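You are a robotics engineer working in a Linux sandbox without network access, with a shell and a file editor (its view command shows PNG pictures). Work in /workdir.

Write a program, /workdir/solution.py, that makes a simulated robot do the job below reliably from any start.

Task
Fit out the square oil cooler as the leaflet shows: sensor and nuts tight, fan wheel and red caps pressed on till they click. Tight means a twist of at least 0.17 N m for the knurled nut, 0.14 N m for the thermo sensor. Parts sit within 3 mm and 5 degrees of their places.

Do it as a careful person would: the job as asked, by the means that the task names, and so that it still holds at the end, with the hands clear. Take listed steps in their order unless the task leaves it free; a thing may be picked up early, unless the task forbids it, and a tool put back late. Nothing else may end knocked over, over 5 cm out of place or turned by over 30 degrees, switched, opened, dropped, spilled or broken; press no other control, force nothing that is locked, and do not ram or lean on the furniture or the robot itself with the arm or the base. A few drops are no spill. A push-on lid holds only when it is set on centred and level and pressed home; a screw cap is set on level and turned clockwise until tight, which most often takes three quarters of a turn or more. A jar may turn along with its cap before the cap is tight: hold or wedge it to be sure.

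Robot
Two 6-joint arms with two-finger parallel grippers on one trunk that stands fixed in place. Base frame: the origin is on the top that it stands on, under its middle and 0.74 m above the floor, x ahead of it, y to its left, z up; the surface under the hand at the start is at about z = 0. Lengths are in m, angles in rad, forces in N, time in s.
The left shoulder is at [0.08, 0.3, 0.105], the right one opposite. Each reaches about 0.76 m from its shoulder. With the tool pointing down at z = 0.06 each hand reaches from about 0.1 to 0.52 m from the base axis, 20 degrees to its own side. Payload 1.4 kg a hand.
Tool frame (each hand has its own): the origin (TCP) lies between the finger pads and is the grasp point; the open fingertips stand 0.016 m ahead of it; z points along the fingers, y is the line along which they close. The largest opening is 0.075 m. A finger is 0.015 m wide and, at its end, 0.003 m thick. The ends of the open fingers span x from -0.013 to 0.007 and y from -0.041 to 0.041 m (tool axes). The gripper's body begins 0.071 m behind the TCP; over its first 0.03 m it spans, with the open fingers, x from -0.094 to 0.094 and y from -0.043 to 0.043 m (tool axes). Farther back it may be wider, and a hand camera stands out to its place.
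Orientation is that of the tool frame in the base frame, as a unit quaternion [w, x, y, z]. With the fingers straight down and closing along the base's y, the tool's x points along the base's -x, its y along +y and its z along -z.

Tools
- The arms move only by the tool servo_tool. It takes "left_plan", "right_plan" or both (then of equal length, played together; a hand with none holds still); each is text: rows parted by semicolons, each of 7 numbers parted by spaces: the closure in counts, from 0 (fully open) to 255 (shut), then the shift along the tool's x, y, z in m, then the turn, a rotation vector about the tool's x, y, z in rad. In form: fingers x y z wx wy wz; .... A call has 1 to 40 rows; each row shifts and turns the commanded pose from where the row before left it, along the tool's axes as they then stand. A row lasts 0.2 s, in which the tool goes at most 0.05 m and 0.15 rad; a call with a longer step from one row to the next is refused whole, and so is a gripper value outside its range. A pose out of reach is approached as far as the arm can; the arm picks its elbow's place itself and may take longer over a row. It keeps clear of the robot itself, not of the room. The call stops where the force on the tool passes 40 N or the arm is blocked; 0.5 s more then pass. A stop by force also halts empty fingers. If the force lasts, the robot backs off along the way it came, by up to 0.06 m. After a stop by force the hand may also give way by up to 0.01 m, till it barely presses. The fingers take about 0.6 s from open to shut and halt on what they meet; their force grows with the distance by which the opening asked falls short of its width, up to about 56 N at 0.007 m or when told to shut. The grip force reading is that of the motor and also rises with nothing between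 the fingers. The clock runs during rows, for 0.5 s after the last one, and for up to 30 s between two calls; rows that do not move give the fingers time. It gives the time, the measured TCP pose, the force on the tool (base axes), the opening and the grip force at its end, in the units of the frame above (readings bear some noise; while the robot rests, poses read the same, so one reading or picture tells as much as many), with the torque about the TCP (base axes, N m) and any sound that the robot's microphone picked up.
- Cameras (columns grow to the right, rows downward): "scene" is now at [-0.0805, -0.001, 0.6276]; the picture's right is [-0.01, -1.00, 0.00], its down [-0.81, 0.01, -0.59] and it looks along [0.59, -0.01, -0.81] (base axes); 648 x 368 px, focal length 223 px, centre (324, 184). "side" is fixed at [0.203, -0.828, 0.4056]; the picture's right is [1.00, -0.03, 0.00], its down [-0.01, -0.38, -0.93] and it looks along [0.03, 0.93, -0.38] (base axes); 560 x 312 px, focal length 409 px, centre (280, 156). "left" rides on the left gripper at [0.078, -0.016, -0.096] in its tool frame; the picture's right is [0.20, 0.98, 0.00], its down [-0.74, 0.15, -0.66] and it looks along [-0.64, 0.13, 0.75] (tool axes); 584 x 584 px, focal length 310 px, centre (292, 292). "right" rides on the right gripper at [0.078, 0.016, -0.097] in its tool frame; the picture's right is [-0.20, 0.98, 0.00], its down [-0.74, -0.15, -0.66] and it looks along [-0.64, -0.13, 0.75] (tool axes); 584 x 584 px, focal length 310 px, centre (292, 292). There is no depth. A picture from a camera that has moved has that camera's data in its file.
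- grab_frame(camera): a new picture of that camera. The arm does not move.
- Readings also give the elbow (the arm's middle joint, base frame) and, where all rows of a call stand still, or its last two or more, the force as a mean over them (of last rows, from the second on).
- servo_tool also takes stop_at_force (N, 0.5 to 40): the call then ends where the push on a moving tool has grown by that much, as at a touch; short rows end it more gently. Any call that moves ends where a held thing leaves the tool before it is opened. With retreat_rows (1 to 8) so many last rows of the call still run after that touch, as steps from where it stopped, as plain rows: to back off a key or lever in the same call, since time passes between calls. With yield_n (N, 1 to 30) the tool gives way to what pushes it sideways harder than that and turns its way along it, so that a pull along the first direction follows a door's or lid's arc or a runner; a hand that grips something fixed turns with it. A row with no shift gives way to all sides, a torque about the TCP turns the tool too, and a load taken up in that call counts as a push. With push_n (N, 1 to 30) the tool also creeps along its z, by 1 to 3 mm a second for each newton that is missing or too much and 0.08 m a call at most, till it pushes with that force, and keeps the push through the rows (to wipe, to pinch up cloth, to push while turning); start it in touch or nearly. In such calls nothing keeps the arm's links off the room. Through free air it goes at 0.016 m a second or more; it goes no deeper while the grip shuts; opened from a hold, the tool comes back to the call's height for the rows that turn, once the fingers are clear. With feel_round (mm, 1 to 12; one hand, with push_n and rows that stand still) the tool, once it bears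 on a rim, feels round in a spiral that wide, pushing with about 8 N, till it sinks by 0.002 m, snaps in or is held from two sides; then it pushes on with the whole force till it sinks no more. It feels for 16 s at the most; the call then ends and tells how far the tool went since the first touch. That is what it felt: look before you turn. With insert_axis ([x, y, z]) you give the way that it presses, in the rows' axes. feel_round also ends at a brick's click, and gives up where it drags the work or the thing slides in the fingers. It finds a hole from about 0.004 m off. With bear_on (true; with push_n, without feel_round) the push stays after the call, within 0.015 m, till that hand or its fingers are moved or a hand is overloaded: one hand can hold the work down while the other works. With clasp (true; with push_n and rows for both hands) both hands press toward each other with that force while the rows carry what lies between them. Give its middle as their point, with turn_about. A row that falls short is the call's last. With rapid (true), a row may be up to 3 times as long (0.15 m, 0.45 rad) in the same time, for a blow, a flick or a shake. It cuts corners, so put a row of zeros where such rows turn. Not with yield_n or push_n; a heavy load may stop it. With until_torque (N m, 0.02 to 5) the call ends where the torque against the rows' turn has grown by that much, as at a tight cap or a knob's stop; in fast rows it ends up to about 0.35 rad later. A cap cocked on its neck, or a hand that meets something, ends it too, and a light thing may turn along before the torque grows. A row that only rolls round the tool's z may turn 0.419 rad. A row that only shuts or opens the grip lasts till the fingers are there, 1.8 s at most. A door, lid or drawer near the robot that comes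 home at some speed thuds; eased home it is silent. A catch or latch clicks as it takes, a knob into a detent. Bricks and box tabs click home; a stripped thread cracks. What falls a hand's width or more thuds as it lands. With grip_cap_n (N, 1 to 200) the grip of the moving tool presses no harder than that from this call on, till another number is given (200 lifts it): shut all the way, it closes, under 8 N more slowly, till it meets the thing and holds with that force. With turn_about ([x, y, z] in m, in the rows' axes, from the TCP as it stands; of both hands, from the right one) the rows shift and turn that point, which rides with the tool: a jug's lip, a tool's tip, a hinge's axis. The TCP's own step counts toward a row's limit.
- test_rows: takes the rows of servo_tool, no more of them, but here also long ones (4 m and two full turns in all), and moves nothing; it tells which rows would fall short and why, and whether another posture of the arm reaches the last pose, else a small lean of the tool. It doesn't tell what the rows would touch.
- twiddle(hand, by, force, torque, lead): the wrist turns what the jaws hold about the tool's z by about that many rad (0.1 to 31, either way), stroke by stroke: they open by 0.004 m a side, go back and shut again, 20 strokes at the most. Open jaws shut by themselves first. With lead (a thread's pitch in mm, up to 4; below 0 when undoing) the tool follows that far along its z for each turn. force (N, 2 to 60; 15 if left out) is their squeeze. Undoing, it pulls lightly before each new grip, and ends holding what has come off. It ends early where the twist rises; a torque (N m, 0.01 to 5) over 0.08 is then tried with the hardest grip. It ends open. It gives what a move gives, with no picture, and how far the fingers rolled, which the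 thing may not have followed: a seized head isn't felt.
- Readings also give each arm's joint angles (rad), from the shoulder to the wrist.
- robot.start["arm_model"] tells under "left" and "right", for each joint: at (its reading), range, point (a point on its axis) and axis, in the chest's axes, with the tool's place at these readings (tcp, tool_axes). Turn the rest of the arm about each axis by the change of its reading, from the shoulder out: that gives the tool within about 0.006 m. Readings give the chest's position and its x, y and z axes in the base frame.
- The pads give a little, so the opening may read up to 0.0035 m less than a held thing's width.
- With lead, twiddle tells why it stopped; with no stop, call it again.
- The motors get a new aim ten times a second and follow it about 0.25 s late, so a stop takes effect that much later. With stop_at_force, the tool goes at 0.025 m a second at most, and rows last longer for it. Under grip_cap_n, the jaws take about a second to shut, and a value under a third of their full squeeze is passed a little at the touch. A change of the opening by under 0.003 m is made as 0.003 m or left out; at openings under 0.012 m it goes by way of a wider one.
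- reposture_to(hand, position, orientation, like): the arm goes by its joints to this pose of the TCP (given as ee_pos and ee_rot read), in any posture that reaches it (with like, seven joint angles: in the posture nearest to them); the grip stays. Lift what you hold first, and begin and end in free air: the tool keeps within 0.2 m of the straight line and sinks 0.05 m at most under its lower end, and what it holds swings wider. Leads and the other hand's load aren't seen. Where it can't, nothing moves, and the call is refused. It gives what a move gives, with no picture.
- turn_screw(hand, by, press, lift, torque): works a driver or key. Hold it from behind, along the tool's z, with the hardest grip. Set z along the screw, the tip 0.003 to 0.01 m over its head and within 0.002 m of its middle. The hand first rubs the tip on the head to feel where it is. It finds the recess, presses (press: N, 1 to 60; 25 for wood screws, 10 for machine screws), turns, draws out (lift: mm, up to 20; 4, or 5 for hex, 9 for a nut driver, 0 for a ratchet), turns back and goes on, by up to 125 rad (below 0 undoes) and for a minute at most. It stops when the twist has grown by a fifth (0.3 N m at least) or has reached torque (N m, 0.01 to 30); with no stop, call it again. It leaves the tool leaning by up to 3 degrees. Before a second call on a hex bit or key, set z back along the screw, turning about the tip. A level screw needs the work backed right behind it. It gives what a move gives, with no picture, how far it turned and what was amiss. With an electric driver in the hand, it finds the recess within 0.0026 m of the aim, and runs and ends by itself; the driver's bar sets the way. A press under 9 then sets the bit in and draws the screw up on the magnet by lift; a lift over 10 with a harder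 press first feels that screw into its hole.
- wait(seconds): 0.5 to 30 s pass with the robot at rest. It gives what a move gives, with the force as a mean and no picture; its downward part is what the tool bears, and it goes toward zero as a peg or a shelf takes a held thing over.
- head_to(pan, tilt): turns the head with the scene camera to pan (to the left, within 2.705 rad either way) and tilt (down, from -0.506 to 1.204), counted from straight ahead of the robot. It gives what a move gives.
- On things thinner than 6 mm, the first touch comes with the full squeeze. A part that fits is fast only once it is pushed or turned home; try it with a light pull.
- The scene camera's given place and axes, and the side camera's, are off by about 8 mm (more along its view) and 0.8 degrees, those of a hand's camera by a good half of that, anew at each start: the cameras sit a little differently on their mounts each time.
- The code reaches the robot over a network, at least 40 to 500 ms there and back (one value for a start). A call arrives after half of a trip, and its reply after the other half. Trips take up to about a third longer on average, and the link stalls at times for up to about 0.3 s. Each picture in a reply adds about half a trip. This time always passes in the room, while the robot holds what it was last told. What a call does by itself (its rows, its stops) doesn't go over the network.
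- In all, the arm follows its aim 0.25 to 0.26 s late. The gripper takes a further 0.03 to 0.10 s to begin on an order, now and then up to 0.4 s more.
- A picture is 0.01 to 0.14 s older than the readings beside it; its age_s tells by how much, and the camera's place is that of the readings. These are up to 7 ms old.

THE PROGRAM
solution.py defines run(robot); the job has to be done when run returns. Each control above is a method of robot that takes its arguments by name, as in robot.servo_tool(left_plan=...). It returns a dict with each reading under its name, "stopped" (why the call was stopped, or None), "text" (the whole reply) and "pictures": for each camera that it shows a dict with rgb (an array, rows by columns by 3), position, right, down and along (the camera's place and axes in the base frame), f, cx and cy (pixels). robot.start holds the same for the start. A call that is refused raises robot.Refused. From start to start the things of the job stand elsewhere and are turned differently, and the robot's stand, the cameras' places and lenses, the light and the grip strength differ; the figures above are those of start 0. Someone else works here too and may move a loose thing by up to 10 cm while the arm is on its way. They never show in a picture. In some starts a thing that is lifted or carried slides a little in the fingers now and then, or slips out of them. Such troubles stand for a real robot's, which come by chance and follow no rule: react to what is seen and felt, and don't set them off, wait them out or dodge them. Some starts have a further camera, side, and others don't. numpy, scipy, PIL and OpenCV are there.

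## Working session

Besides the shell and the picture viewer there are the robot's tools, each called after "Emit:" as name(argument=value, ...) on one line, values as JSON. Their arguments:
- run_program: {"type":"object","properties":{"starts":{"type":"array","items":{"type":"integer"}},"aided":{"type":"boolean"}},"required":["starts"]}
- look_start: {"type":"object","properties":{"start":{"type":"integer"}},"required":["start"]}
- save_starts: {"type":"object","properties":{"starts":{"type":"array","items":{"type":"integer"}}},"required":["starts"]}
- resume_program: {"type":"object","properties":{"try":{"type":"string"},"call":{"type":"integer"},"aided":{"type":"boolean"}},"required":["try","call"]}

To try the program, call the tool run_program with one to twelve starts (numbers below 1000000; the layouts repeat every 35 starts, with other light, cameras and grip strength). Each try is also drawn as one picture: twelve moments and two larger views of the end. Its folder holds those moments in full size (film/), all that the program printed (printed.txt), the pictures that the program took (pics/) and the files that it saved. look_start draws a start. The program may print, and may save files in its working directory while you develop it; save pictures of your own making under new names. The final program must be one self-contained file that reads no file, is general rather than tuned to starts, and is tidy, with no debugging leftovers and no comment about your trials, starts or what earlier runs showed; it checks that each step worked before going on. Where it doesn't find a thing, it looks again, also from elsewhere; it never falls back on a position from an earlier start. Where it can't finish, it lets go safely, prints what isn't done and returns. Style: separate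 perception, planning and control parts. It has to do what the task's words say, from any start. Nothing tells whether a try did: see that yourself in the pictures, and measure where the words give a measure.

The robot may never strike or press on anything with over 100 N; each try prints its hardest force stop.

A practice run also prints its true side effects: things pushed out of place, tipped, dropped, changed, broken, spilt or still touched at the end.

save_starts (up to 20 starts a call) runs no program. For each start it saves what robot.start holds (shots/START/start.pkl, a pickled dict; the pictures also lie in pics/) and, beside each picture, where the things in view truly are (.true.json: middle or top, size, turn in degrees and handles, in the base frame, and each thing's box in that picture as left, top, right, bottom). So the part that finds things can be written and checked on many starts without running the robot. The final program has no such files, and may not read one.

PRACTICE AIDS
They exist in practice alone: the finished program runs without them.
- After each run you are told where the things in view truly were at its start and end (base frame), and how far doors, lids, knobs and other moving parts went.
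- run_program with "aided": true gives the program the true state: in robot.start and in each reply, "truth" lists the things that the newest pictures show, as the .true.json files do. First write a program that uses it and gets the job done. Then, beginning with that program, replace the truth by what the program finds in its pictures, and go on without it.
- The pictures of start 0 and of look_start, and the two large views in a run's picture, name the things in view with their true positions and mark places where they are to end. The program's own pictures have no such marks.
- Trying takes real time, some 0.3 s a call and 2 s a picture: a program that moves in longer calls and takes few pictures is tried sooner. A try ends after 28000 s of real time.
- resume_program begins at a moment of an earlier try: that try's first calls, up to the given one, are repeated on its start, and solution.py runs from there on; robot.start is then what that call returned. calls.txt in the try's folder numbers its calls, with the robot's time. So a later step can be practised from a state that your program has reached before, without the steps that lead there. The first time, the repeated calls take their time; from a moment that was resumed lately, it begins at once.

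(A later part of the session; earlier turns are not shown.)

```bash
cd /workdir && cat src/h_space.py src/i_grasps.py src/j_control.py
```

```text
# ======================================================================================
# Planning: free room and ways through it
# ======================================================================================

class Setback(Exception):
    """A step that did not work out."""


def line_of(start, goal, step):
    count = int(np.ceil(np.abs(goal - start).max() / step + 1e-9))
    return np.linspace(start, goal, count + 1)[1:]


class Space:
    """The room that one arm has, at a given opening of its fingers."""
    STANDS = [post(52, 130), crate((-60, 25), (-25, 25), (0, 350)), crate((-150, 0), (-60, 60), (350, 700))]
    STANDS += [bulk for y in (300, -300)
               for bulk in (post(52, 145, (65, y)), crate((22, 98), (y - 102, y + 102), (0, 20)))]

    def __init__(self, scene, hand, width=None, without=(), loaded=True):
        self.side, self.width = hand.side, hand.width if width is None else width
        things = [thing for thing in scene.things if thing.known and thing not in without]
        self.load = [np.c_[apply(thing.local, thing.kind.balls[:, :3]), thing.kind.balls[:, 3]]
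                     for thing in things if thing.parent is hand and loaded]
        bulks = [(np.eye(4), bulk) for bulk in self.STANDS]
        bulks += [(frame, bulk) for thing in things if thing.parent is not hand
                  for frame in [thing.frame()] for bulk in thing.kind.bulks]
        self.backs = np.array([inverse(frame @ pose(bulk.middle))[:3] for frame, bulk in bulks], np.float32)
        self.halves = np.array([bulk.half for _, bulk in bulks], np.float32)
        self.roundings = np.array([bulk.rounding for _, bulk in bulks], np.float32)
        other, = (other for other in scene.hands.values() if other is not hand)
        self.other = robot_balls(other.side, other.angles, other.width)

    def gaps(self, postures):
        """For each posture its distance from the table, the two arms, and each obstacle."""
        centres, radii = robot_balls(self.side, postures, self.width, self.load)

        def to_balls(first, others, sizes):
            squares = (norm(centres[:, first:, None]) ** 2 + norm(others)[..., None, :] ** 2
                       - 2 * centres[:, first:] @ np.swapaxes(others, -1, -2))
            return (np.sqrt(np.abs(squares)) - sizes - radii[first:, None]).min((1, 2))

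        x, y, z = (np.maximum(np.abs(centres.astype(np.float32) @ self.backs[:, i, :3].T + self.backs[:, i, 3])
                              - self.halves[:, i], 0) for i in range(3))
        beside = np.maximum(np.sqrt(x * x + y * y) - self.roundings, 0)
        return np.c_[(centres[..., 2] - radii).min(1), to_balls(0, *self.other) - 20 * MM,
                     to_balls(12, centres[:, :4], radii[:4] - 10 * MM),
                     (np.sqrt(beside * beside + z * z) - radii[:, None].astype(np.float32))[:, 1:].min(1)]

    def route(self, start, goal):
        """Postures to pass on a way that keeps well clear, as far as its two ends allow."""
        ends = np.array([start, goal])
        end_gaps, end_places = self.gaps(ends), tool_pose(self.side, ends)[:, :3, 3]
        margins = np.r_[75, np.full(end_gaps.shape[1] - 1, 20)] * MM

        def clear(postures):
            away = norm(tool_pose(self.side, postures)[:, None, :3, 3] - end_places)
            needs = (end_gaps - 1.5 * MM + 0.2 * np.maximum(away - 10 * MM, 0)[..., None]).min(1)
            return (self.gaps(postures) > np.minimum(needs, margins)).all(1)

        chance = np.random.default_rng(0)
        lift = np.array([0, -1, 0, 0, 0, 0])
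        stops = np.array([end + lift * angle for end in ends for angle in (0.08, 0.18, 0.3, 0.45)])
        for count in (0, 60, 250):
            extra = (start + chance.uniform(-0.2, 1.2, (count, 1)).clip(0, 1) * (goal - start)
                     + chance.uniform(0, 1, (count, 1)) * chance.normal(0.5 * lift, 0.35, (count, 6)))
            nodes = np.vstack([stops, extra]).clip(LOWEST + 0.12, HIGHEST - 0.08)
            nodes = np.vstack([ends, nodes[clear(nodes)]])
            lengths = norm((nodes[:, None] - nodes) * (1, 1, 1, 0.7, 0.5, 0.3)) + 0.03
            checked = set()
            for _ in range(150):
                before = dijkstra(lengths, indices=1, return_predecessors=True)[1]
                if before[0] < 0:
                    break
                way = [0]
                while way[-1] != 1:
                    way.append(before[way[-1]])
                for a, b in set(zip(way, way[1:])) - checked:
                    checked.add((a, b))
                    if not clear(line_of(nodes[a], nodes[b], 0.03)).all():
                        lengths[a, b] = lengths[b, a] = 0
                if lengths[way[:-1], way[1:]].all():
                    return nodes[way]
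        raise Setback("no free way for the arm")


# ======================================================================================
# Planning: grasps and seats
# ======================================================================================

PINCH = mm(-1.5, 0, 11)     # the middle of the fingertips, in the tool's frame
HEADINGS = np.arange(36) * 10 * DEG


def tool_over(point, heading, lean):
    """The tool with its fingertips at a point, leaning ahead from straight down."""
    return pose(point) @ turned(2, heading) @ turned(1, -lean) @ FINGERS_DOWN @ pose(-PINCH)


@dataclass
class Hold:
    """How a kind of part is held: at what height, how wide it is there (mm), and how hard (N)."""
    height: float
    width: float
    force: float
    play: float = 16.0

    def __post_init__(self):
        self.height, self.width, self.opening = mm(self.height, self.width, self.width + self.play)


HOLDS = {SENSOR: Hold(14, 23.4, 30), CAP: Hold(9, 26, 25), SPACER: Hold(8, 20, 20), NUT: Hold(11, 24, 25),
         SHROUD: Hold(43, 3, 50, 22), MOTOR: Hold(19, 48, 40), WHEEL: Hold(20.5, 42, 40), GUARD: Hold(11, 37.2, 40)}


def grips(kind, lean):
    """The poses that the tool may take on a part, in the part's frame, going once round it."""
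    height = HOLDS[kind].height + 3 * MM * np.sin(lean)
    if kind is SHROUD:
        walls = (np.arange(4)[:, None] * 90 + (-14, -7, 0, 7, 14)).reshape(-1, 1) * DEG
        return (turned(2, walls) @ tool_over((68.4 * MM, 0, height), np.array([90, -90]) * DEG, lean)).reshape(-1, 4, 4)
    return tool_over(UP * height, HEADINGS[3::6] if kind is SENSOR else HEADINGS, lean)


def ease(space, hand, tools, heights):
    """How well the arm can take each pose of the tool and move above it; under zero where it cannot."""
    postures = np.array([joint_angles(hand.side, raised(tools, height)) for height in heights])
    room = joint_room(postures - hand.error).min(0) - 0.03
    out = np.full(len(tools), -1.0)
    able = room > 0
    if able.any():
        gaps = space.gaps(postures[:, able].reshape(-1, 6))
        gaps[:, 0] = np.where(gaps[:, 0] > 1 * MM, 1, -1)
        gap = gaps.min(1).reshape(len(heights), -1).min(0) - 2 * MM
        twisted = np.abs(postures[0, able, 5])
        out[able] = np.minimum(gap / (12 * MM), 1) * np.minimum(0.5 + room[able] / 0.16, 1) * (1 - 0.15 * twisted)
    return out


@dataclass(eq=False)
class Seat:
    """Where a part goes: on what, where its foot ends up, and at what height it meets its guide."""
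    kind: Kind
    host: Thing
    place: np.ndarray
    entry: float
    thing: Thing = None

    def frame(self, turn=0.0):
        return self.host.frame() @ pose(self.place) @ turned(2, turn)

    @property
    def turns(self):
        return HEADINGS[::9] if self.kind in (SHROUD, GUARD) else HEADINGS


# ======================================================================================
# Control
# ======================================================================================

def between(start, goal, share):
    twist = to_twist(inverse(start) @ goal)
    return start @ from_twist(twist * share)


class Arm:
    """Moves one arm. Poses and postures are true ones; the errors of its readings are allowed for."""
    FRICTION = np.array([4, 8, 8, 6.5, 5.5, 5.5]) * 1e-3    # by how much a joint trails its command
    FULL_WIDTH = 75 * MM

    def __init__(self, robot, scene, side):
        self.robot, self.scene, self.side, self.hand = robot, scene, side, scene.hands[side]
        self.closure = 0
        self.forget_aim()

    def forget_aim(self):
        self.aim, self.wanted, self.lead = self.hand.read_pose, self.hand.read_angles, np.zeros(6)

    def trim(self, gain):
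        """In free air: takes what the arm is off its aim into the next commands."""
        self.aim = between(self.aim, tool_pose(self.side, self.hand.read_angles + self.lead), gain)

    def send(self, twists, **options):
        plan = "; ".join(f"{self.closure} " + " ".join(f"{value:.6f}" for value in twist) for twist in twists)
        reply = self.robot.servo_tool(**{f"{self.side}_plan": plan}, **options)
        self.scene.note(reply)
        reply["cut short"] = bool(reply["stopped"]) or "out of reach" in reply["text"]
        if reply["cut short"]:
            self.forget_aim()
        return reply

    def follow(self, postures, **options):
        twists = []
        for posture in postures:
            wanted = posture - self.hand.error
            self.lead = np.clip(self.lead + 2 * (wanted - self.wanted), -self.FRICTION, self.FRICTION)
            aim = tool_pose(self.side, np.clip(wanted + self.lead, LOWEST + 0.01, HIGHEST - 0.01))
            whole = to_twist(inverse(self.aim) @ aim)
            count = int(max(norm(whole[:3]) / 0.048, norm(whole[3:]) / 0.145)) + 1
            aims = [between(self.aim, aim, share) for share in np.linspace(0, 1, count + 1)]
            twists += [to_twist(inverse(a) @ b) for a, b in zip(aims, aims[1:])]
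            self.aim, self.wanted = aim, wanted
        for first in range(0, len(twists), 40):
            reply = self.send(twists[first:first + 40], **options)
            if reply["cut short"]:
                break
        return reply

    def posture_for(self, tools):
        postures = joint_angles(self.side, np.array(tools))
        if np.min(joint_room(postures - self.hand.error)) < -0.02:
            raise Setback("out of the arm's reach")
        return postures

    def travel(self, goal):
        """Goes to a posture by a free way, starting and ending gently."""
        way = Space(self.scene, self.hand).route(self.hand.angles, goal)
        postures = []
        for start, end in zip(way, way[1:]):
            tools = tool_pose(self.side, np.linspace(start, end, 9))
            steps = np.array([to_twist(inverse(a) @ b) for a, b in zip(tools, tools[1:])])
            count = int(8 * max(norm(steps[:, :3]).max() / 0.03, norm(steps[:, 3:]).max() / 0.09)) + 2
            shares = np.arange(1, count + 1) / count
            postures += list(start + (shares ** 2 * (3 - 2 * shares))[:, None] * (end - start))
        self.trim(0.7)
        reply = self.follow(postures)
        if reply["cut short"] or norm(self.hand.frame()[:3, 3] - tool_pose(self.side, goal)[:3, 3]) > 20 * MM:
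            raise Setback("the arm was held up on its way")

    def glide(self, goal, step=8 * MM, gain=0.6, **options):
        """Goes to a pose in a straight line, by about one step a row."""
        start = tool_pose(self.side, self.wanted + self.hand.error)
        twist = to_twist(inverse(start) @ goal)
        count = int(max(norm(twist[:3]), 0.1 * norm(twist[3:])) / step) + 1
        postures = self.posture_for([between(start, goal, (row + 1) / count) for row in range(count)])
        self.trim(gain)
        return self.follow(postures, **options)

    def open(self, width):
        self.closure = int(np.clip(round(255 * (1 - width / self.FULL_WIDTH)), 0, 255))
        return self.send([np.zeros(6)])

    def shut(self, force):
        self.closure = 255
        return self.send([np.zeros(6)], grip_cap_n=force)
```

```bash
cd /workdir && cat dev2.py exp.py solution.py kfit3.py kfit4.py lib.py lay.py mont.py; ls runs
```

```text
"""development harness: logging robot wrapper, truth seeding"""
import sys,pickle,re,os,time,json,glob
sys.path.insert(0,'/workdir')
import lib
from lib import *
NAMES={'square oil cooler':COOLER,**{k.name:k for k in PARTS}}
class Log:
    def __init__(s,robot):
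        s.robot=robot;s.start=robot.start;s.f=open('out.txt','w');s.n=0;s.views=[];s.scene=None;s.truth=robot.start.get('truth');s.t0=time.time();s.arms={}
    def say(s,*a): print(*a,file=s.f,flush=True)
    def __getattr__(s,name):
        def call(**k):
            r=getattr(s.robot,name)(**k);s.n+=1
            if r.get('truth'): s.truth=r['truth']
            if name=='grab_frame': s.say(f'#{s.n} pic {k["camera"]} view',len(s.views));s.pic=r['pictures'][k['camera']];return r
            h=k.get('hand') or ('right' if 'right_plan' in k else 'left')
            known=('time','left_','right_','chest','head','left joints','right joints','stops so')
            extra=[l for l in r['text'].split('\n') if not l.startswith(known)]
            o={a:(round(b,3) if isinstance(b,float) else b) for a,b in k.items() if not a.endswith('plan') and a!='hand'}
            s.say(f'#{s.n} t{r["time"]:.0f}',h[0],name[:5],k.get(h+'_plan','').count(';')+1,o or '','p',np.round(np.array(r[h+'_ee_pos'])*1e3,1),'F',r[h+'_wrist_force'],r[h+'_ft_torque'],'w',round(r[h+'_width']*1e3,1),r[h+'_grip_force'],extra or '')
            return r
        return call
    def save(s): pickle.dump(s.views,open('views.pkl','wb'));print('calls',s.n,'views',len(s.views),'real s',round(time.time()-s.t0))
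def fmt(T):
    return '(%.1f %.1f %.1f | tilt %.1f %.1f yaw %.1f)'%(*T[:3,3]/MM,T[0,2]/DEG,T[1,2]/DEG,yaw_of(T)/DEG)
def true_of(log,thing,place=None):
    place=thing.place if place is None else place
    c=[t for t in log.truth or [] if NAMES.get(t['name']) is thing.kind]
    if not c: return None
    return min(c,key=lambda t:norm(np.array(t['centre'])-place))
def tfmt(t): return t and 'true %s z%s tilt %s yaw %s'%(np.array(t['centre'][:2])*1e3,np.array(t['foot_top_z'])*1e3,t['tilt'],t['yaw'])
def hook(log,M=lib):
    if not hasattr(M,'_orig'): M._orig=(M.Scene.look,M.View.match,M.View.locate)
    look,match,locate=M._orig
    def look2(self,name):
        v=look(self,name)
        v.rec=dict(n=log.n,name=name,pic=log.pic,cam=v.camera.frame(),fits=[],truth=log.truth,hands={h:(H.angles,H.width,H.frame()) for h,H in self.hands.items()},things=[(t.kind.name,t.frame()) for t in self.things if t.known]);log.views.append(v.rec);return v
    def match2(self,thing,*a,**k):
        g=thing.frame(self.camera);d=thing.doubt(self.camera);f=match(self,thing,*a,**k);self.last=f
        if hasattr(self,'rec'): self.rec['fits'].append(dict(kind=thing.kind.name,guess=g,cov=d,frame=f.frame,support=f.support,share=f.share,held=isinstance(thing.parent,M.Hand),tool=inverse(self.camera.local),others=[(t.kind.name,t.frame(self.camera)) for t in self.scene.things if t.known and t is not thing]))
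        return f
    def locate2(self,thing,*a,**k):
        self.last=None;g=thing.frame(self.camera);ok=locate(self,thing,*a,**k);f=self.last
        if f is not None and f.share>0: log.say('    %s %s sup %.2f share %.2f sur %.1f d%s'%(thing.kind.name,'ok' if ok else 'NO',f.support,f.share,f.surprise,np.round(to_twist(inverse(g)@thing.frame(self.camera))[:3]/MM,1)),fmt(thing.frame()),tfmt(true_of(log,thing)) or '')
        if hasattr(self,'rec'): self.rec['cam']=self.camera.frame()
        return ok
    M.Scene.look,M.View.match,M.View.locate=look2,match2,locate2
def start_no(): return int(re.search(r'start(\d+)',os.getcwd()).group(1))
YL=dict(enumerate(np.array([55,55,65,75,55,65,60,75,65,75,65,65,65,70,55,65,55,65,55,75,55,55,60,65,55,65,95,70,75,75,75,60,60,65,65])/100))
def seed(scene,s):
    T={}
    for f in glob.glob(f'/workdir/shots/{s%35}/pics/*.true.json'):
        for t in json.load(open(f))['things']: T[(t['name'],tuple(t['centre']))]=t
    for t in T.values():
        k=NAMES.get(t['name'])
        if k: [x for x in scene.all(k) if not x.known][0].put(scene.base,upright(*t['centre'][:2],0,(t['yaw']+13*(k is WHEEL))*DEG),flat_spread(1*MM,1*DEG if k.folds else 1e-4))
    y=YL.get(s%35,.55)
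    scene.all(BENCH)[0].put(scene.base,upright(0,y),flat_spread(0,0))
    for l,(x,dy) in zip(scene.all(LEAFLET),((.536,-.485),(.497,-1.113))): l.put(scene.base,upright(x,y+dy),flat_spread(0,0))
def begin(robot,seeded=True):
    log=Log(robot);hook(log);scene=Scene(log);arms={h:Arm(log,scene,h) for h in BASES}
    if seeded: seed(scene,start_no())
    for h,H in scene.hands.items(): log.say('calib',h,scene.calibrate(H,Picture(robot.start['pictures'][h])))
    return log,scene,arms
from dev2 import *
class X:
    def __init__(s,robot,seeded=True):
        s.log,s.scene,s.arms=begin(robot,seeded);s.say=s.log.say;s.L=s.arms['left'];s.R=s.arms['right']
    def see(s,arm,*first):
        v=s.scene.look(arm.side);r=[v.locate(t) for t in first]
        for t in s.scene.things:
            if t.known and t.kind in PARTS and t not in first and t.parent is s.scene.base and norm(t.frame(v.camera)[:3,3])<.2+t.kind.radius:
                g=t.frame(v.camera)
                if Outline(v.picture,t.kind.solids,g,v.covers(t,g)).share>.3: v.locate(t)
        return r
    def err(s,arm,goal,tag=''):
        s.say('   err',tag,np.round((arm.hand.frame()-goal)[:3,3]*1e3,1),np.round(rotation_vector(arm.hand.frame()@inverse(goal))/DEG,1))
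    def calib(s,arm):
        c=s.scene.cooler;b=c.place-BASES[arm.side];n=0
        for roll in(0,1.3,-1.3):
            for lean in np.arange(0,.6,.1):
                T=tool_over(c.place+UP*.17,np.arctan2(b[1],b[0])+roll,lean);q=joint_angles(arm.side,T)
                if joint_room(q-arm.hand.error)>.06: arm.travel(q);s.see(arm,c);break
    def pick(s,arm,t,leans=(0,5,10,15,20,25,30),mask=None):
        hand=arm.hand;hold=HOLDS[t.kind];space=Space(s.scene,hand,hold.opening,[t]);top=t.kind.height-hold.height+5*MM
        for lean in leans:
            G=grips(t.kind,lean*DEG);e=ease(space,hand,t.frame()@G,(0,top,top+.025))
            if mask is not None: e=np.minimum(e,mask(G))
            if e.max()>0: break
        else: raise Setback('no grasp')
        g=G[e.argmax()];s.say('PICK',t.kind.name,'lean',lean,'ease',e.max());goal=lambda h=0:raised(t.frame()@g,h)
        arm.closure=int(255*(1-hold.opening/.075))
        arm.travel(joint_angles(arm.side,goal(top+.025)));s.see(arm,t)
        arm.glide(goal(top+.006));s.err(arm,goal(top+.006));s.see(arm,t)
        arm.glide(goal(.005),.004);s.err(arm,goal(.005))
        arm.glide(goal(),.002);s.err(arm,goal())
        arm.shut(hold.force);s.err(arm,goal())
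        t.pass_to(hand);s.say('   in hand',fmt(inverse(FINGERS_DOWN)@t.local))
        A=adjoint(inverse(t.local)@pose(PINCH));t.loosen(A@spread(*mm(.7,1.2,.3),1*DEG,1*DEG,3*DEG if t.kind.folds else 0)@A.T)
        arm.glide(raised(hand.frame(),top+.02),gain=0);s.see(arm,t);s.say('   in hand',fmt(inverse(FINGERS_DOWN)@t.local))
    def bring(s,arm,t,seat,low=0,last=.002):
        hand=arm.hand;space=Space(s.scene,hand,HOLDS[t.kind].width+.01,loaded=False)
        e=ease(space,hand,seat.frame(seat.turns)@inverse(t.local),(low,seat.entry,seat.entry+.02));s.say('BRING ease',e.max())
        if e.max()<0: raise Setback('no place')
        turn=seat.turns[e.argmax()];goal=lambda h=0:raised(seat.frame(turn),h)@inverse(t.local)
        arm.travel(joint_angles(arm.side,goal(seat.entry+.02)));t.loosen(spread(*mm(.3,.3,.3),.3*DEG,.3*DEG,.3*DEG));s.see(arm,seat.host,t)
        arm.glide(goal(seat.entry+.014),.002);arm.glide(goal(seat.entry+.010),.0015);s.err(arm,goal(seat.entry+.010));s.see(arm,seat.host,t)
        for h in(.006,last): arm.glide(goal(seat.entry+h),.0012);s.err(arm,goal(seat.entry+h))
        s.turn=turn
        return goal
    def rel(s,t,seat):
        s.say('   rel seat',fmt(inverse(seat.frame())@t.frame()),tfmt(true_of(s.log,t)),'seat',fmt(seat.frame()))
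    def near(s,kind,arm,r=.33):
        return min([t for t in s.scene.all(kind) if t.known and t.parent is s.scene.base],key=lambda t:abs(norm(t.place[:2]-BASES[arm.side][:2])-r))
    def release(s,arm,t,seat,up=.03):
        t.pass_to(seat.host);arm.open(HOLDS[t.kind].width+.012);t.loosen(spread(*mm(1,1,3),1*DEG,1*DEG,1*DEG))
        arm.glide(raised(arm.hand.frame(),up),.005,gain=1);s.see(arm,seat.host,t);s.rel(t,seat)
def main(robot,f):
    x=X(robot)
    try: f(x)
    except Setback as e: print('SETBACK',e)
    finally: x.log.save()
import sys; sys.path.insert(0,'/workdir')
from exp import *
def job(x):
    L=x.L;c=x.scene.cooler;x.calib(L);Z=np.zeros(6)
    for i,port in enumerate(PORTS):
        t=x.near(CAP,L);seat=Seat(CAP,c,mm(*port,52),.012)
        x.pick(L,t);goal=x.bring(L,t,seat);x.see(L,c,t);x.rel(t,seat)
        if i==0:
            for h in np.arange(10,-20,-3):
                r=L.glide(goal(h*MM),.0012,gain=0);x.err(L,goal(h*MM),h)
                if 'click' in r['text'] or r['cut short']: break
        else:
            L.send([Z]*15,push_n=25);x.err(L,goal());L.send([Z]*3);x.err(L,goal());L.forget_aim()
        x.see(L,c,t);x.rel(t,seat);x.release(L,t,seat)
    t=x.near(SENSOR,L);seat=Seat(SENSOR,c,mm(*SENSOR_BOSS,47.4),.008)
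    x.pick(L,t);goal=x.bring(L,t,seat);x.see(L,c,t);x.rel(t,seat)
    for h in np.arange(7,-4,-3):
        r=L.glide(goal(h*MM),.0012,gain=0);x.err(L,goal(h*MM),h)
    x.see(L,c,t);x.rel(t,seat)
    t.pass_to(c)
    for k in range(2):
        x.scene.note(x.log.twiddle(hand='left',by=15,torque=.2,lead=1.0));t.loosen(spread(*mm(1,1,2),0,0,.3));x.see(L,c,t);x.rel(t,seat)
    L.forget_aim();x.release(L,t,seat)
def run(robot): main(robot,job)
from dims5 import *
from plot import panel
class Placed:
    def __init__(s,solids,frame): s.solids,s.frame,s.back=solids,frame,inverse(frame)
    def strokes(s,eye): return [(apply(s.frame,p),t@s.frame[:3,:3].T,sh) for so in s.solids for p,t,sh in so.strokes(apply(s.back,eye))]
    def hides(s,p,eye): return hidden([(s.solids,s.frame)],p,eye)
def measure(run,h='left'):
    fn=f'runs/{run}/true_{h}.pkl'
    if os.path.exists(fn): return pickle.load(open(fn,'rb'))
    Vs=[r for r in pickle.load(open(f'runs/{run}/views.pkl','rb')) if r['name']==h];out=[]
    mount=inverse(Vs[0]['fits'][0]['tool'])
    for r in Vs:
        p=Picture(r['pic']);q=joint_angles(h,p.read_pose@inverse(Hand.MOUNTS[h]));S=[]
        cov=[(gripper_blocks(r['hands'][h][1]),inverse(mount))];g=inverse(r['cam'])
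        for t in r['truth']:
            k=NAMES.get(t['name'])
            if k and t['foot_top_z'][0]<.001 and t['tilt']==0 and norm(apply(g,t['centre']))<.33+k.radius: S.append(Placed(k.solids,upright(*t['centre'][:2],0,(t['yaw']+13*(k is WHEEL))*DEG)))
        if not S: continue
        J=joint_twists(h,q);C=J@spread(.6,.6,.6,1.5,2,2)@J.T*DEG**2
        f=fit_outline(p,S,g,C,cov);T=inverse(f.frame)@inverse(mount)
        info=f.information@np.linalg.inv(np.eye(6)+adjoint(T)@spread(*[.3*MM]*3,*[.1*DEG]*3)@adjoint(T).T@f.information)
        out.append(dict(n=r['n'],q=q,e=joint_angles(h,T)-q,sd=np.sqrt(np.diag(np.linalg.inv(J.T@info@J+np.eye(6)*100))),sup=f.support,info=J.T@info@J,est=r['hands'][h][0]-q))
    pickle.dump(out,open(fn,'wb'));return out
if __name__=='__main__':
  for run in sys.argv[1:]:
    print(run)
    for o in measure(run):
        if o['sd'].max()<1.2*DEG: print('%3d'%o['n'],'%.2f'%o['sup'],'q',' '.join('%5.2f'%v for v in o['q']),'| e',' '.join('%5.1f'%v for v in o['e']/DEG),'| sum %5.1f'%(o['e'][1:4].sum()/DEG),'| sd %.1f'%(o['sd'].max()/DEG))
from kfit3 import *
from scipy.optimize import minimize
def grav(h,q):
    F=link_frames(h,q);C=[(1,V(0,0,130),1.2),(2,V(120,0,55),.9),(3,V(50,0,50),.45),(4,V(30,0,0),.35),(5,V(70,0,0),.7)]
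    J=joint_twists(h,q);t=np.zeros(6)
    for i,c,m in C:
        p=apply(F[i],c);f=-9.8*m*UP;t[:i+1]+=J[:,:i+1].T@np.r_[f,np.cross(p,f)]
    return t
def design(h,q):
    F=link_frames(h,q);Ji=np.linalg.inv(joint_twists(h,q));D={}
    A=Ji@adjoint(pose(BASES[h]*[1,1,.6]));D['bxy']=A[:,:2];D['bz']=A[:,2:3];D['btilt']=A[:,3:5]
    for j in range(6): D['j%d'%j]=np.eye(6)[:,j:j+1]
    for j in range(1,6):
        A=Ji@adjoint(F[j]@turned(AXES[j],-q[j]));D['p%d'%j]=A[:,:3];D['r%d'%j]=A[:,[3+a for a in range(3) if a!=AXES[j]]]
    A=Ji@adjoint(F[6]);D['pt']=A[:,:3];D['rt']=A[:,3:]
    g=grav(h,q);D['flex']=np.diag(g)[:,1:4];D['gain']=np.diag(q-[0,.3,0,1.2,0,0])
    return D
sets=[(['008_start0'],'left'),(['008_start0'],'right'),(['008_start6'],'left'),(['008_start16'],'left'),(['008_start8','009_start8'],'left'),(['009_start27'],'left')]
if len(sys.argv)>1: sets=[([os.path.basename(r)],h) for r in glob.glob('runs/'+sys.argv[1]+'*') for h in('left',)]
data=[]
for runs,h in sets:
    O=[]
    for r in runs:
        for o in measure(r,h):
            if o['sup']>.47 and o['sd'].max()<1.2*DEG and not(r[:3]=='009' and o['n'] in(30,53,78,80)): O.append(o)
    D=[design(h,o['q']) for o in O];B={k:np.vstack([d[k] for d in D]) for k in D[0]}
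    data.append((O,B,np.concatenate([o['e'] for o in O]),block_diag(*[np.linalg.inv(o['info']+np.eye(6)) for o in O])))
keys=list(data[0][1]);G=[]
for O,B,e,R in data:
    Q=np.array([o['q'] for o in O]);K=np.exp(-norm(Q[:,None]-Q)/.5)
    G.append(np.array([B[k]@B[k].T for k in keys]+[np.kron(K,np.diag(np.eye(6)[j])) for j in range(6)]+[R*1e6]))
names=keys+['loc%d'%j for j in range(6)]+['meas']
def nll(x):
    v=np.exp(2*x);f=0;g=np.zeros(len(x))
    for (O,B,e,R),Gs in zip(data,G):
        C=np.tensordot(v,Gs,1);Ci=np.linalg.inv(C);a=Ci@e;f+=.5*(e@a+np.linalg.slogdet(C)[1]);g+=v*np.tensordot(Gs,Ci-np.outer(a,a),2)
    return f,g
r=minimize(nll,np.log(np.full(len(names),3e-3)),jac=True,method='L-BFGS-B',bounds=[(-10,-2)]*len(names))
print(r.fun,[len(d[0]) for d in data]);print(' '.join(f'{n}={np.exp(x)*1e3:.1f}' for n,x in zip(names,r.x)))
for (O,B,e,R),Gs,s in zip(data,G,sets):
    v=np.exp(2*r.x);a=np.linalg.solve(np.tensordot(v,Gs,1),e)
    print(s[0][0],s[1],' '.join(f'{k}={np.round(v[i]*B[k].T@a*1e3).astype(int).tolist()}'.replace(' ','') for i,k in enumerate(keys) if v[i]>.8e-6))
import glob,pickle,sys,os
exec(compile(''.join(open(f).read() for f in sorted(glob.glob('/workdir/src/*.py'))),'/workdir/all.py','exec'))
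open('/workdir/all.py','w').write(''.join(open(f).read() for f in sorted(glob.glob('/workdir/src/*.py'))))
from mont import mont
np.set_printoptions(precision=2,suppress=True,linewidth=190)
def draw(pic,items,scale=2,gamma=.75,crop=None):
    im=((pic.rgb[...,::-1]/255.)**gamma*255).astype('u1')
    im=cv2.resize(im,None,fx=scale,fy=scale,interpolation=cv2.INTER_CUBIC)
    for k,it in enumerate(items):
        o=Outline(pic,*it)
        for p in o.pixels: cv2.circle(im,tuple(int(v) for v in np.round(((p+.5)*scale-.5)*8)),7,[(0,255,0),(255,0,255),(255,255,0),(0,0,255)][k%4],-1,cv2.LINE_AA,3)
    if crop is not None:
        x,y,r=[int(v*scale) for v in crop];im=np.pad(im,((r,r),(r,r),(0,0)))[max(y,0):y+2*r,max(x,0):x+2*r]
    return im
def fit_dims(make,d,views,free,widths=(2.5,1.5,1.0,.8,.8),sig=3.,verbose=True):
    """views: dicts with pic, guess, cov, covers, (twist); make(d,view)->solids ; d in mm"""
    d=dict(d);d0=dict(d)
    for w in widths:
        H=np.eye(len(free))/sig**2;g=np.array([d0[k]-d[k] for k in free])/sig**2
        for v in views:
            S=make(d,v)
            f=settle_outline(v['pic'],S,v['guess'],v['cov'],v['covers'],v.get('twist',np.zeros(6)),(w,));v['fit']=f
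            tw=v['twist']=to_twist(inverse(v['guess'])@f.frame)
            o=Outline(v['pic'],S,f.frame,v['covers'])
            if len(o)<8: continue
            off,wt=o.edges(int(2.5*w+2));b=wt*np.exp(-.5*(off/w)**2);tot=b.sum(1);want=(b*off).sum(1)/(tot+1e-9);tr=tot/(tot+.25)
            v['res']=(o.stroke,b.max(1),want)
            tr=tr/(.3*w*w*(1+np.bincount(o.stroke,tr)[o.stroke]/8))
            eye=inverse(f.frame)[:3,3];Jd=[]
            for k in free:
                for eps in(1e-3,-1e-3):
                    P=np.vstack([s[0] for so in make({**d,k:d[k]+eps},v) for s in so.strokes(eye)])
                    if len(P)==len(o.shown):break
                Jd.append(((v['pic'].project(apply(f.frame,P[o.shown]))-o.pixels)*o.inward).sum(1)/eps)
            Jd=np.array(Jd).T;Jp=o.slope;K=np.linalg.inv(v['cov'])
            A=(Jp.T*tr)@Jp+K;B=(Jp.T*tr)@Jd;gp=(Jp.T*tr)@want-K@tw
            H+=(Jd.T*tr)@Jd-B.T@np.linalg.solve(A,B);g+=(Jd.T*tr)@want-B.T@np.linalg.solve(A,gp)
        for k,s in zip(free,np.linalg.solve(H,g)): d[k]+=s
        if verbose: print(w,'support',round(np.mean([v['fit'].support for v in views]),3))
    print(', '.join(f'{k}={d[k]:.2f}' for k in free));print(np.sqrt(np.diag(np.linalg.inv(H))))
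    st,b,wn=[np.concatenate([v['res'][i] for v in views if 'res' in v]) for i in range(3)]
    print(' '.join(f'{i}:{b[st==i].mean():.2f}/{(b*wn)[st==i].sum()/(b[st==i].sum()+1e-9):.1f}' for i in np.unique(st)))
    return d
def V(*a): return np.array(a,float)*MM
import json,pickle,glob,numpy as np
def truth(s):
    out={}
    for f in glob.glob(f'shots/{s}/pics/*.true.json'):
        for t in json.load(open(f))['things']:
            out[(t['name'],tuple(t['centre']))]=t
    return list(out.values())
if __name__=='__main__':
    import collections
    A=collections.defaultdict(list)
    for s in range(40):
        T=truth(s); d=pickle.load(open(f'shots/{s}/start.pkl','rb'))
        c=[t for t in T if 'cooler' in t['name']][0]
        g=lambda n:[t for t in T if n in t['name']]
        print(s,len(T),c['centre'][:2],c['yaw'],c['size'],'sh',[(t['centre'][:2],t['yaw']) for t in g('shroud')],'wh',[t['centre'][:2] for t in g('wheel')],'gd',[t['centre'][:2] for t in g('guard')],[ (k[0:2],p['f']) for k,p in d['pictures'].items()][:3],c['foot_top_z'])
        for t in T: A[t['name']].append(t['centre']+t['size']+[t['tilt']])
    for k,v in A.items():
        v=np.array(v);print(k,len(v),v.min(0),v.max(0))
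import sys,cv2,numpy as np
def mont(files,cols=3,scale=1.0,rot=False,crop=None,out='v/a.png',label=True):
    ims=[]
    for f in files:
        im=cv2.imread(f) if isinstance(f,str) else f
        if crop: im=im[crop[1]:crop[3],crop[0]:crop[2]]
        if rot: im=im[::-1,::-1]
        im=cv2.resize(np.ascontiguousarray(im),None,fx=scale,fy=scale,interpolation=cv2.INTER_CUBIC if scale>=1 else cv2.INTER_AREA)
        if label and isinstance(f,str): cv2.putText(im,f.split('/')[-1][:-4],(2,12),0,.45,(0,255,255),1)
        ims.append(im)
    h=max(i.shape[0] for i in ims);w=max(i.shape[1] for i in ims)
    ims=[np.pad(i,((0,h-i.shape[0]),(0,w-i.shape[1]),(0,0))) for i in ims]
    cols=min(cols,len(ims))
    while len(ims)%cols: ims.append(np.zeros_like(ims[0]))
    cv2.imwrite(out,np.vstack([np.hstack(ims[i:i+cols]) for i in range(0,len(ims),cols)]))
if __name__=='__main__':
    import argparse
    p=argparse.ArgumentParser();p.add_argument('f',nargs='+');p.add_argument('-c',type=int,default=3);p.add_argument('-s',type=float,default=1);p.add_argument('-r',action='store_true');p.add_argument('-k');p.add_argument('-o',default='v/a.png')
    a=p.parse_args();mont(a.f,a.c,a.s,a.r,[int(v) for v in a.k.split(',')] if a.k else None,a.o)
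003_start0
004_start0
005_start1
005_start10
005_start6
006_start14
007_start16
008_start0
008_start16
008_start6
008_start8
009_start27
009_start8
```

```bash
cd /workdir && cut -c1-220 runs/009_start27/out.txt | tail -60
```

```text
    rubber spacer ok sup 0.88 share 1.00 sur 1.0 d[-1.2  0.1  0.7] (416.4 -37.5 0.0 | tilt 0.0 0.0 yaw 128.0) true [416. -37.] z[ 0. 12.] tilt 0 yaw 128.0
#61 t103 l servo 7  p [378.3  23.5  30.7] F [-0.1, -1.3, 0.5] [0.06, -0.01, -0.05] w 38.1 0.1 
   err  [-0.4 -0.9 -2.1] [-0.2  0.  -0.2]
#62 t105 l servo 3  p [378.5  24.   25.1] F [1.3, -1.4, 1.4] [0.03, 0.02, -0.03] w 38.1 0.0 
   err  [-0.3 -0.4 -2.6] [-0.   0.  -0.1]
#63 t106 l servo 1 {'grip_cap_n': 30} p [378.2  24.1  24.8] F [-1.8, 0.3, 2.0] [0.06, -0.02, 0.0] w 22.7 29.4 
   err  [-0.6 -0.3 -2.9] [-0.1  0.1 -0.1]
   in hand (2.2 0.2 -22.1 | tilt -0.1 -0.0 yaw -149.9)
#64 t108 l servo 6  p [376.5  26.4  62.3] F [0.0, 1.2, -1.8] [0.01, -0.03, -0.03] w 22.7 29.3 
#65 pic left view 19
    thermo sensor ok sup 0.74 share 0.68 sur 0.5 d[0.4 0.3 0.2] (378.6 27.9 37.7 | tilt 0.8 -0.4 yaw -143.8) true [380.  27.] z[36. 72.] tilt 1 yaw -144.0
    rubber spacer ok sup 0.88 share 1.00 sur 1.0 d[-0.2 -0.2  0.7] (416.4 -37.4 0.0 | tilt -0.0 0.0 yaw 128.0) true [416. -37.] z[ 0. 12.] tilt 0 yaw 128.0
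   in hand (1.9 -0.2 -21.7 | tilt -0.0 0.1 yaw -149.9)
BRING ease 0.034756834470262184
#66 t112 l servo 12  p [315.1 125.2 101.3] F [2.8, -2.1, 0.5] [0.02, -0.01, 0.03] w 22.7 29.9 
#67 pic left view 20
    oil cooler ok sup 0.69 share 0.36 sur 1.4 d[ 0.1 -0.3 -0.7] (275.1 240.4 -0.1 | tilt 0.0 0.1 yaw -90.1) true [275. 240.] z[  0. 138.] tilt 0 yaw -90.0
    thermo sensor ok sup 0.75 share 0.78 sur 1.2 d[ 0.3  0.2 -0.1] (316.7 124.5 77.6 | tilt 0.3 0.5 yaw 179.6) true [317. 124.] z[ 77. 113.] tilt 0 yaw -180.0
#68 t114 l servo 4  p [314.7 127.8  93.9] F [2.7, -2.5, 0.6] [0.01, 0.05, -0.04] w 22.7 29.6 
#69 t116 l servo 3  p [313.4 127.9  90.5] F [-0.4, -0.5, 0.0] [0.02, 0.02, -0.03] w 22.7 29.8 
   err  [0.1 1.  1.4] [ 0.1 -0.1  0.2]
#70 pic left view 21
    oil cooler ok sup 0.70 share 0.35 sur 0.8 d[ 0.1 -0.4  0.2] (275.1 240.4 -0.1 | tilt 0.0 0.1 yaw -90.1) true [275. 240.] z[  0. 138.] tilt 0 yaw -90.0
    thermo sensor ok sup 0.73 share 0.77 sur 0.8 d[ 0. -0. -0.] (315.5 127.6 66.7 | tilt 0.1 -0.0 yaw -180.0) true [316. 127.] z[ 67. 102.] tilt 0 yaw -179.0
#71 t118 l servo 4  p [313.4 126.6  86.3] F [2.3, -0.1, 0.9] [-0.01, 0.02, -0.05] w 22.7 29.3 
   err  [ 0.5 -0.2  1. ] [ 0.  -0.1  0.1]
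#72 t120 l servo 4  p [312.5 126.2  82.2] F [1.6, -0.9, 1.4] [0.0, 0.06, 0.0] w 22.7 29.4 
   err  [-0.4 -0.5  0.9] [-0.1 -0.1  0.1]
#73 pic left view 22
    oil cooler ok sup 0.70 share 0.33 sur 1.2 d[ 0.9 -0.4 -0.1] (275.0 240.3 -0.1 | tilt 0.0 0.1 yaw -90.1) true [275. 240.] z[  0. 138.] tilt 0 yaw -90.0
    thermo sensor ok sup 0.71 share 0.78 sur 0.6 d[ 0.1 -0.1  0.1] (315.0 126.7 58.4 | tilt -0.0 0.0 yaw -179.9) true [315. 127.] z[58. 93.] tilt 1 yaw -179.0
   rel seat (-0.3 0.1 10.9 | tilt 0.0 -0.0 yaw -89.8) true [315. 127.] z[58. 93.] tilt 1 yaw -179.0 seat (314.9 126.4 47.5 | tilt 0.0 0.1 yaw -90.1)
#74 t122 l servo 3  p [312.3 124.6  79.4] F [1.4, 1.2, 0.7] [0.02, 0.03, -0.06] w 22.7 29.4 
   err 7 [-0.1 -1.3  1.1] [-0.1 -0.2  0. ]
#75 t123 l servo 3  p [311.7 124.6  76.2] F [1.3, 1.0, 0.9] [0.02, 0.0, -0.02] w 22.7 29.2 
   err 4 [-0.8 -1.3  0.9] [-0.1 -0.2  0. ]
#76 t125 l servo 3  p [311.8 125.1  75.2] F [2.1, 0.7, 4.8] [-0.03, 0.11, -0.05] w 22.7 29.6 
   err 1 [-0.7 -0.8  3. ] [-0.  -0.3 -0.1]
#77 t126 l servo 3  p [311.8 125.   75.1] F [1.0, -0.4, 6.0] [-0.04, 0.13, 0.01] w 22.7 29.5 
   err -2 [-0.7 -0.9  5.9] [-0.  -0.3 -0.1]
#78 pic left view 23
    oil cooler ok sup 0.67 share 0.31 sur 0.9 d[ 0.6 -0.2 -0.4] (275.0 240.3 -0.1 | tilt 0.0 0.1 yaw -90.1) true [275. 240.] z[  0. 138.] tilt 0 yaw -90.0
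    thermo sensor ok sup 0.71 share 0.78 sur 0.9 d[ 0.1 -0.   0. ] (314.6 126.1 51.7 | tilt -0.2 0.0 yaw 180.0) true [315. 126.] z[52. 87.] tilt 0 yaw -179.0
   rel seat (0.3 -0.3 4.2 | tilt 0.1 -0.2 yaw -89.9) true [315. 126.] z[52. 87.] tilt 0 yaw -179.0 seat (314.8 126.4 47.5 | tilt 0.0 0.1 yaw -90.1)
#79 t153 l twidd 1 {'by': 15, 'torque': 0.2, 'lead': 1.0} p [311.  123.2  70.9] F [2.8, -1.9, 1.6] [0.03, 0.07, 0.02] w 26.2 10.4 ['fingers rolled: 1.972', 'strokes: 5', 'stopped: the arm has no room for the strokes']
#80 pic left view 24
    oil cooler ok sup 0.50 share 0.34 sur 1.0 d[ 1.2 -0.7  0.2] (275.0 240.3 -0.1 | tilt 0.0 0.1 yaw -90.1) true [275. 240.] z[  0. 138.] tilt 0 yaw -90.0
    thermo sensor ok sup 0.60 share 0.94 sur 1.3 d[-0.9 -0.2 -0. ] (315.4 126.2 51.7 | tilt -0.3 -0.0 yaw -168.9) true [315. 126.] z[51. 86.] tilt 0 yaw 72.0
   rel seat (0.1 0.6 4.2 | tilt 0.1 -0.3 yaw -78.8) true [315. 126.] z[51. 86.] tilt 0 yaw 72.0 seat (314.8 126.3 47.5 | tilt 0.0 0.1 yaw -90.1)
#81 t178 l twidd 1 {'by': 15, 'torque': 0.2, 'lead': 1.0} p [310.  122.8  67.2] F [1.7, 0.0, -1.1] [-0.13, 0.02, 0.0] w 26.2 14.0 ['fingers rolled: 0.052', 'strokes: 3', 'stopped: the arm has no room for the strokes']
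#82 pic left view 25
    oil cooler ok sup 0.48 share 0.34 sur 0.8 d[ 0.1 -0.3 -0. ] (275.0 240.3 -0.1 | tilt 0.0 0.1 yaw -90.1) true [275. 240.] z[  0. 138.] tilt 0 yaw -90.0
    thermo sensor ok sup 0.58 share 0.94 sur 0.6 d[-0.  -0.1  0.2] (315.5 126.3 51.8 | tilt -0.4 -0.1 yaw -169.5) true [315. 126.] z[51. 86.] tilt 0 yaw 72.0
   rel seat (-0.0 0.7 4.4 | tilt 0.2 -0.4 yaw -79.4) true [315. 126.] z[51. 86.] tilt 0 yaw 72.0 seat (314.8 126.3 47.5 | tilt 0.0 0.1 yaw -90.1)
#83 t180 l servo 1  p [309.9 122.6  67.2] F [1.0, 0.7, -0.5] [-0.03, 0.02, 0.01] w 34.9 0.0 
#84 t182 l servo 7  p [307.1 123.7  96.4] F [-0.9, 0.1, -1.6] [-0.03, 0.0, 0.01] w 34.9 0.1 
#85 pic left view 26
    oil cooler ok sup 0.60 share 0.42 sur 0.5 d[-0.4  0.2  0.3] (275.0 240.3 -0.1 | tilt 0.0 0.1 yaw -90.1) true [275. 240.] z[  0. 138.] tilt 0 yaw -90.0
    thermo sensor ok sup 0.64 share 1.00 sur 1.1 d[ 0.3 -0.3 -0.6] (315.1 126.6 51.2 | tilt -0.7 -0.9 yaw -169.4) true [315. 126.] z[51. 86.] tilt 0 yaw 72.0
   rel seat (-0.3 0.3 3.7 | tilt 1.0 -0.8 yaw -79.3) true [315. 126.] z[51. 86.] tilt 0 yaw 72.0 seat (314.8 126.3 47.5 | tilt 0.0 0.1 yaw -90.1)
```

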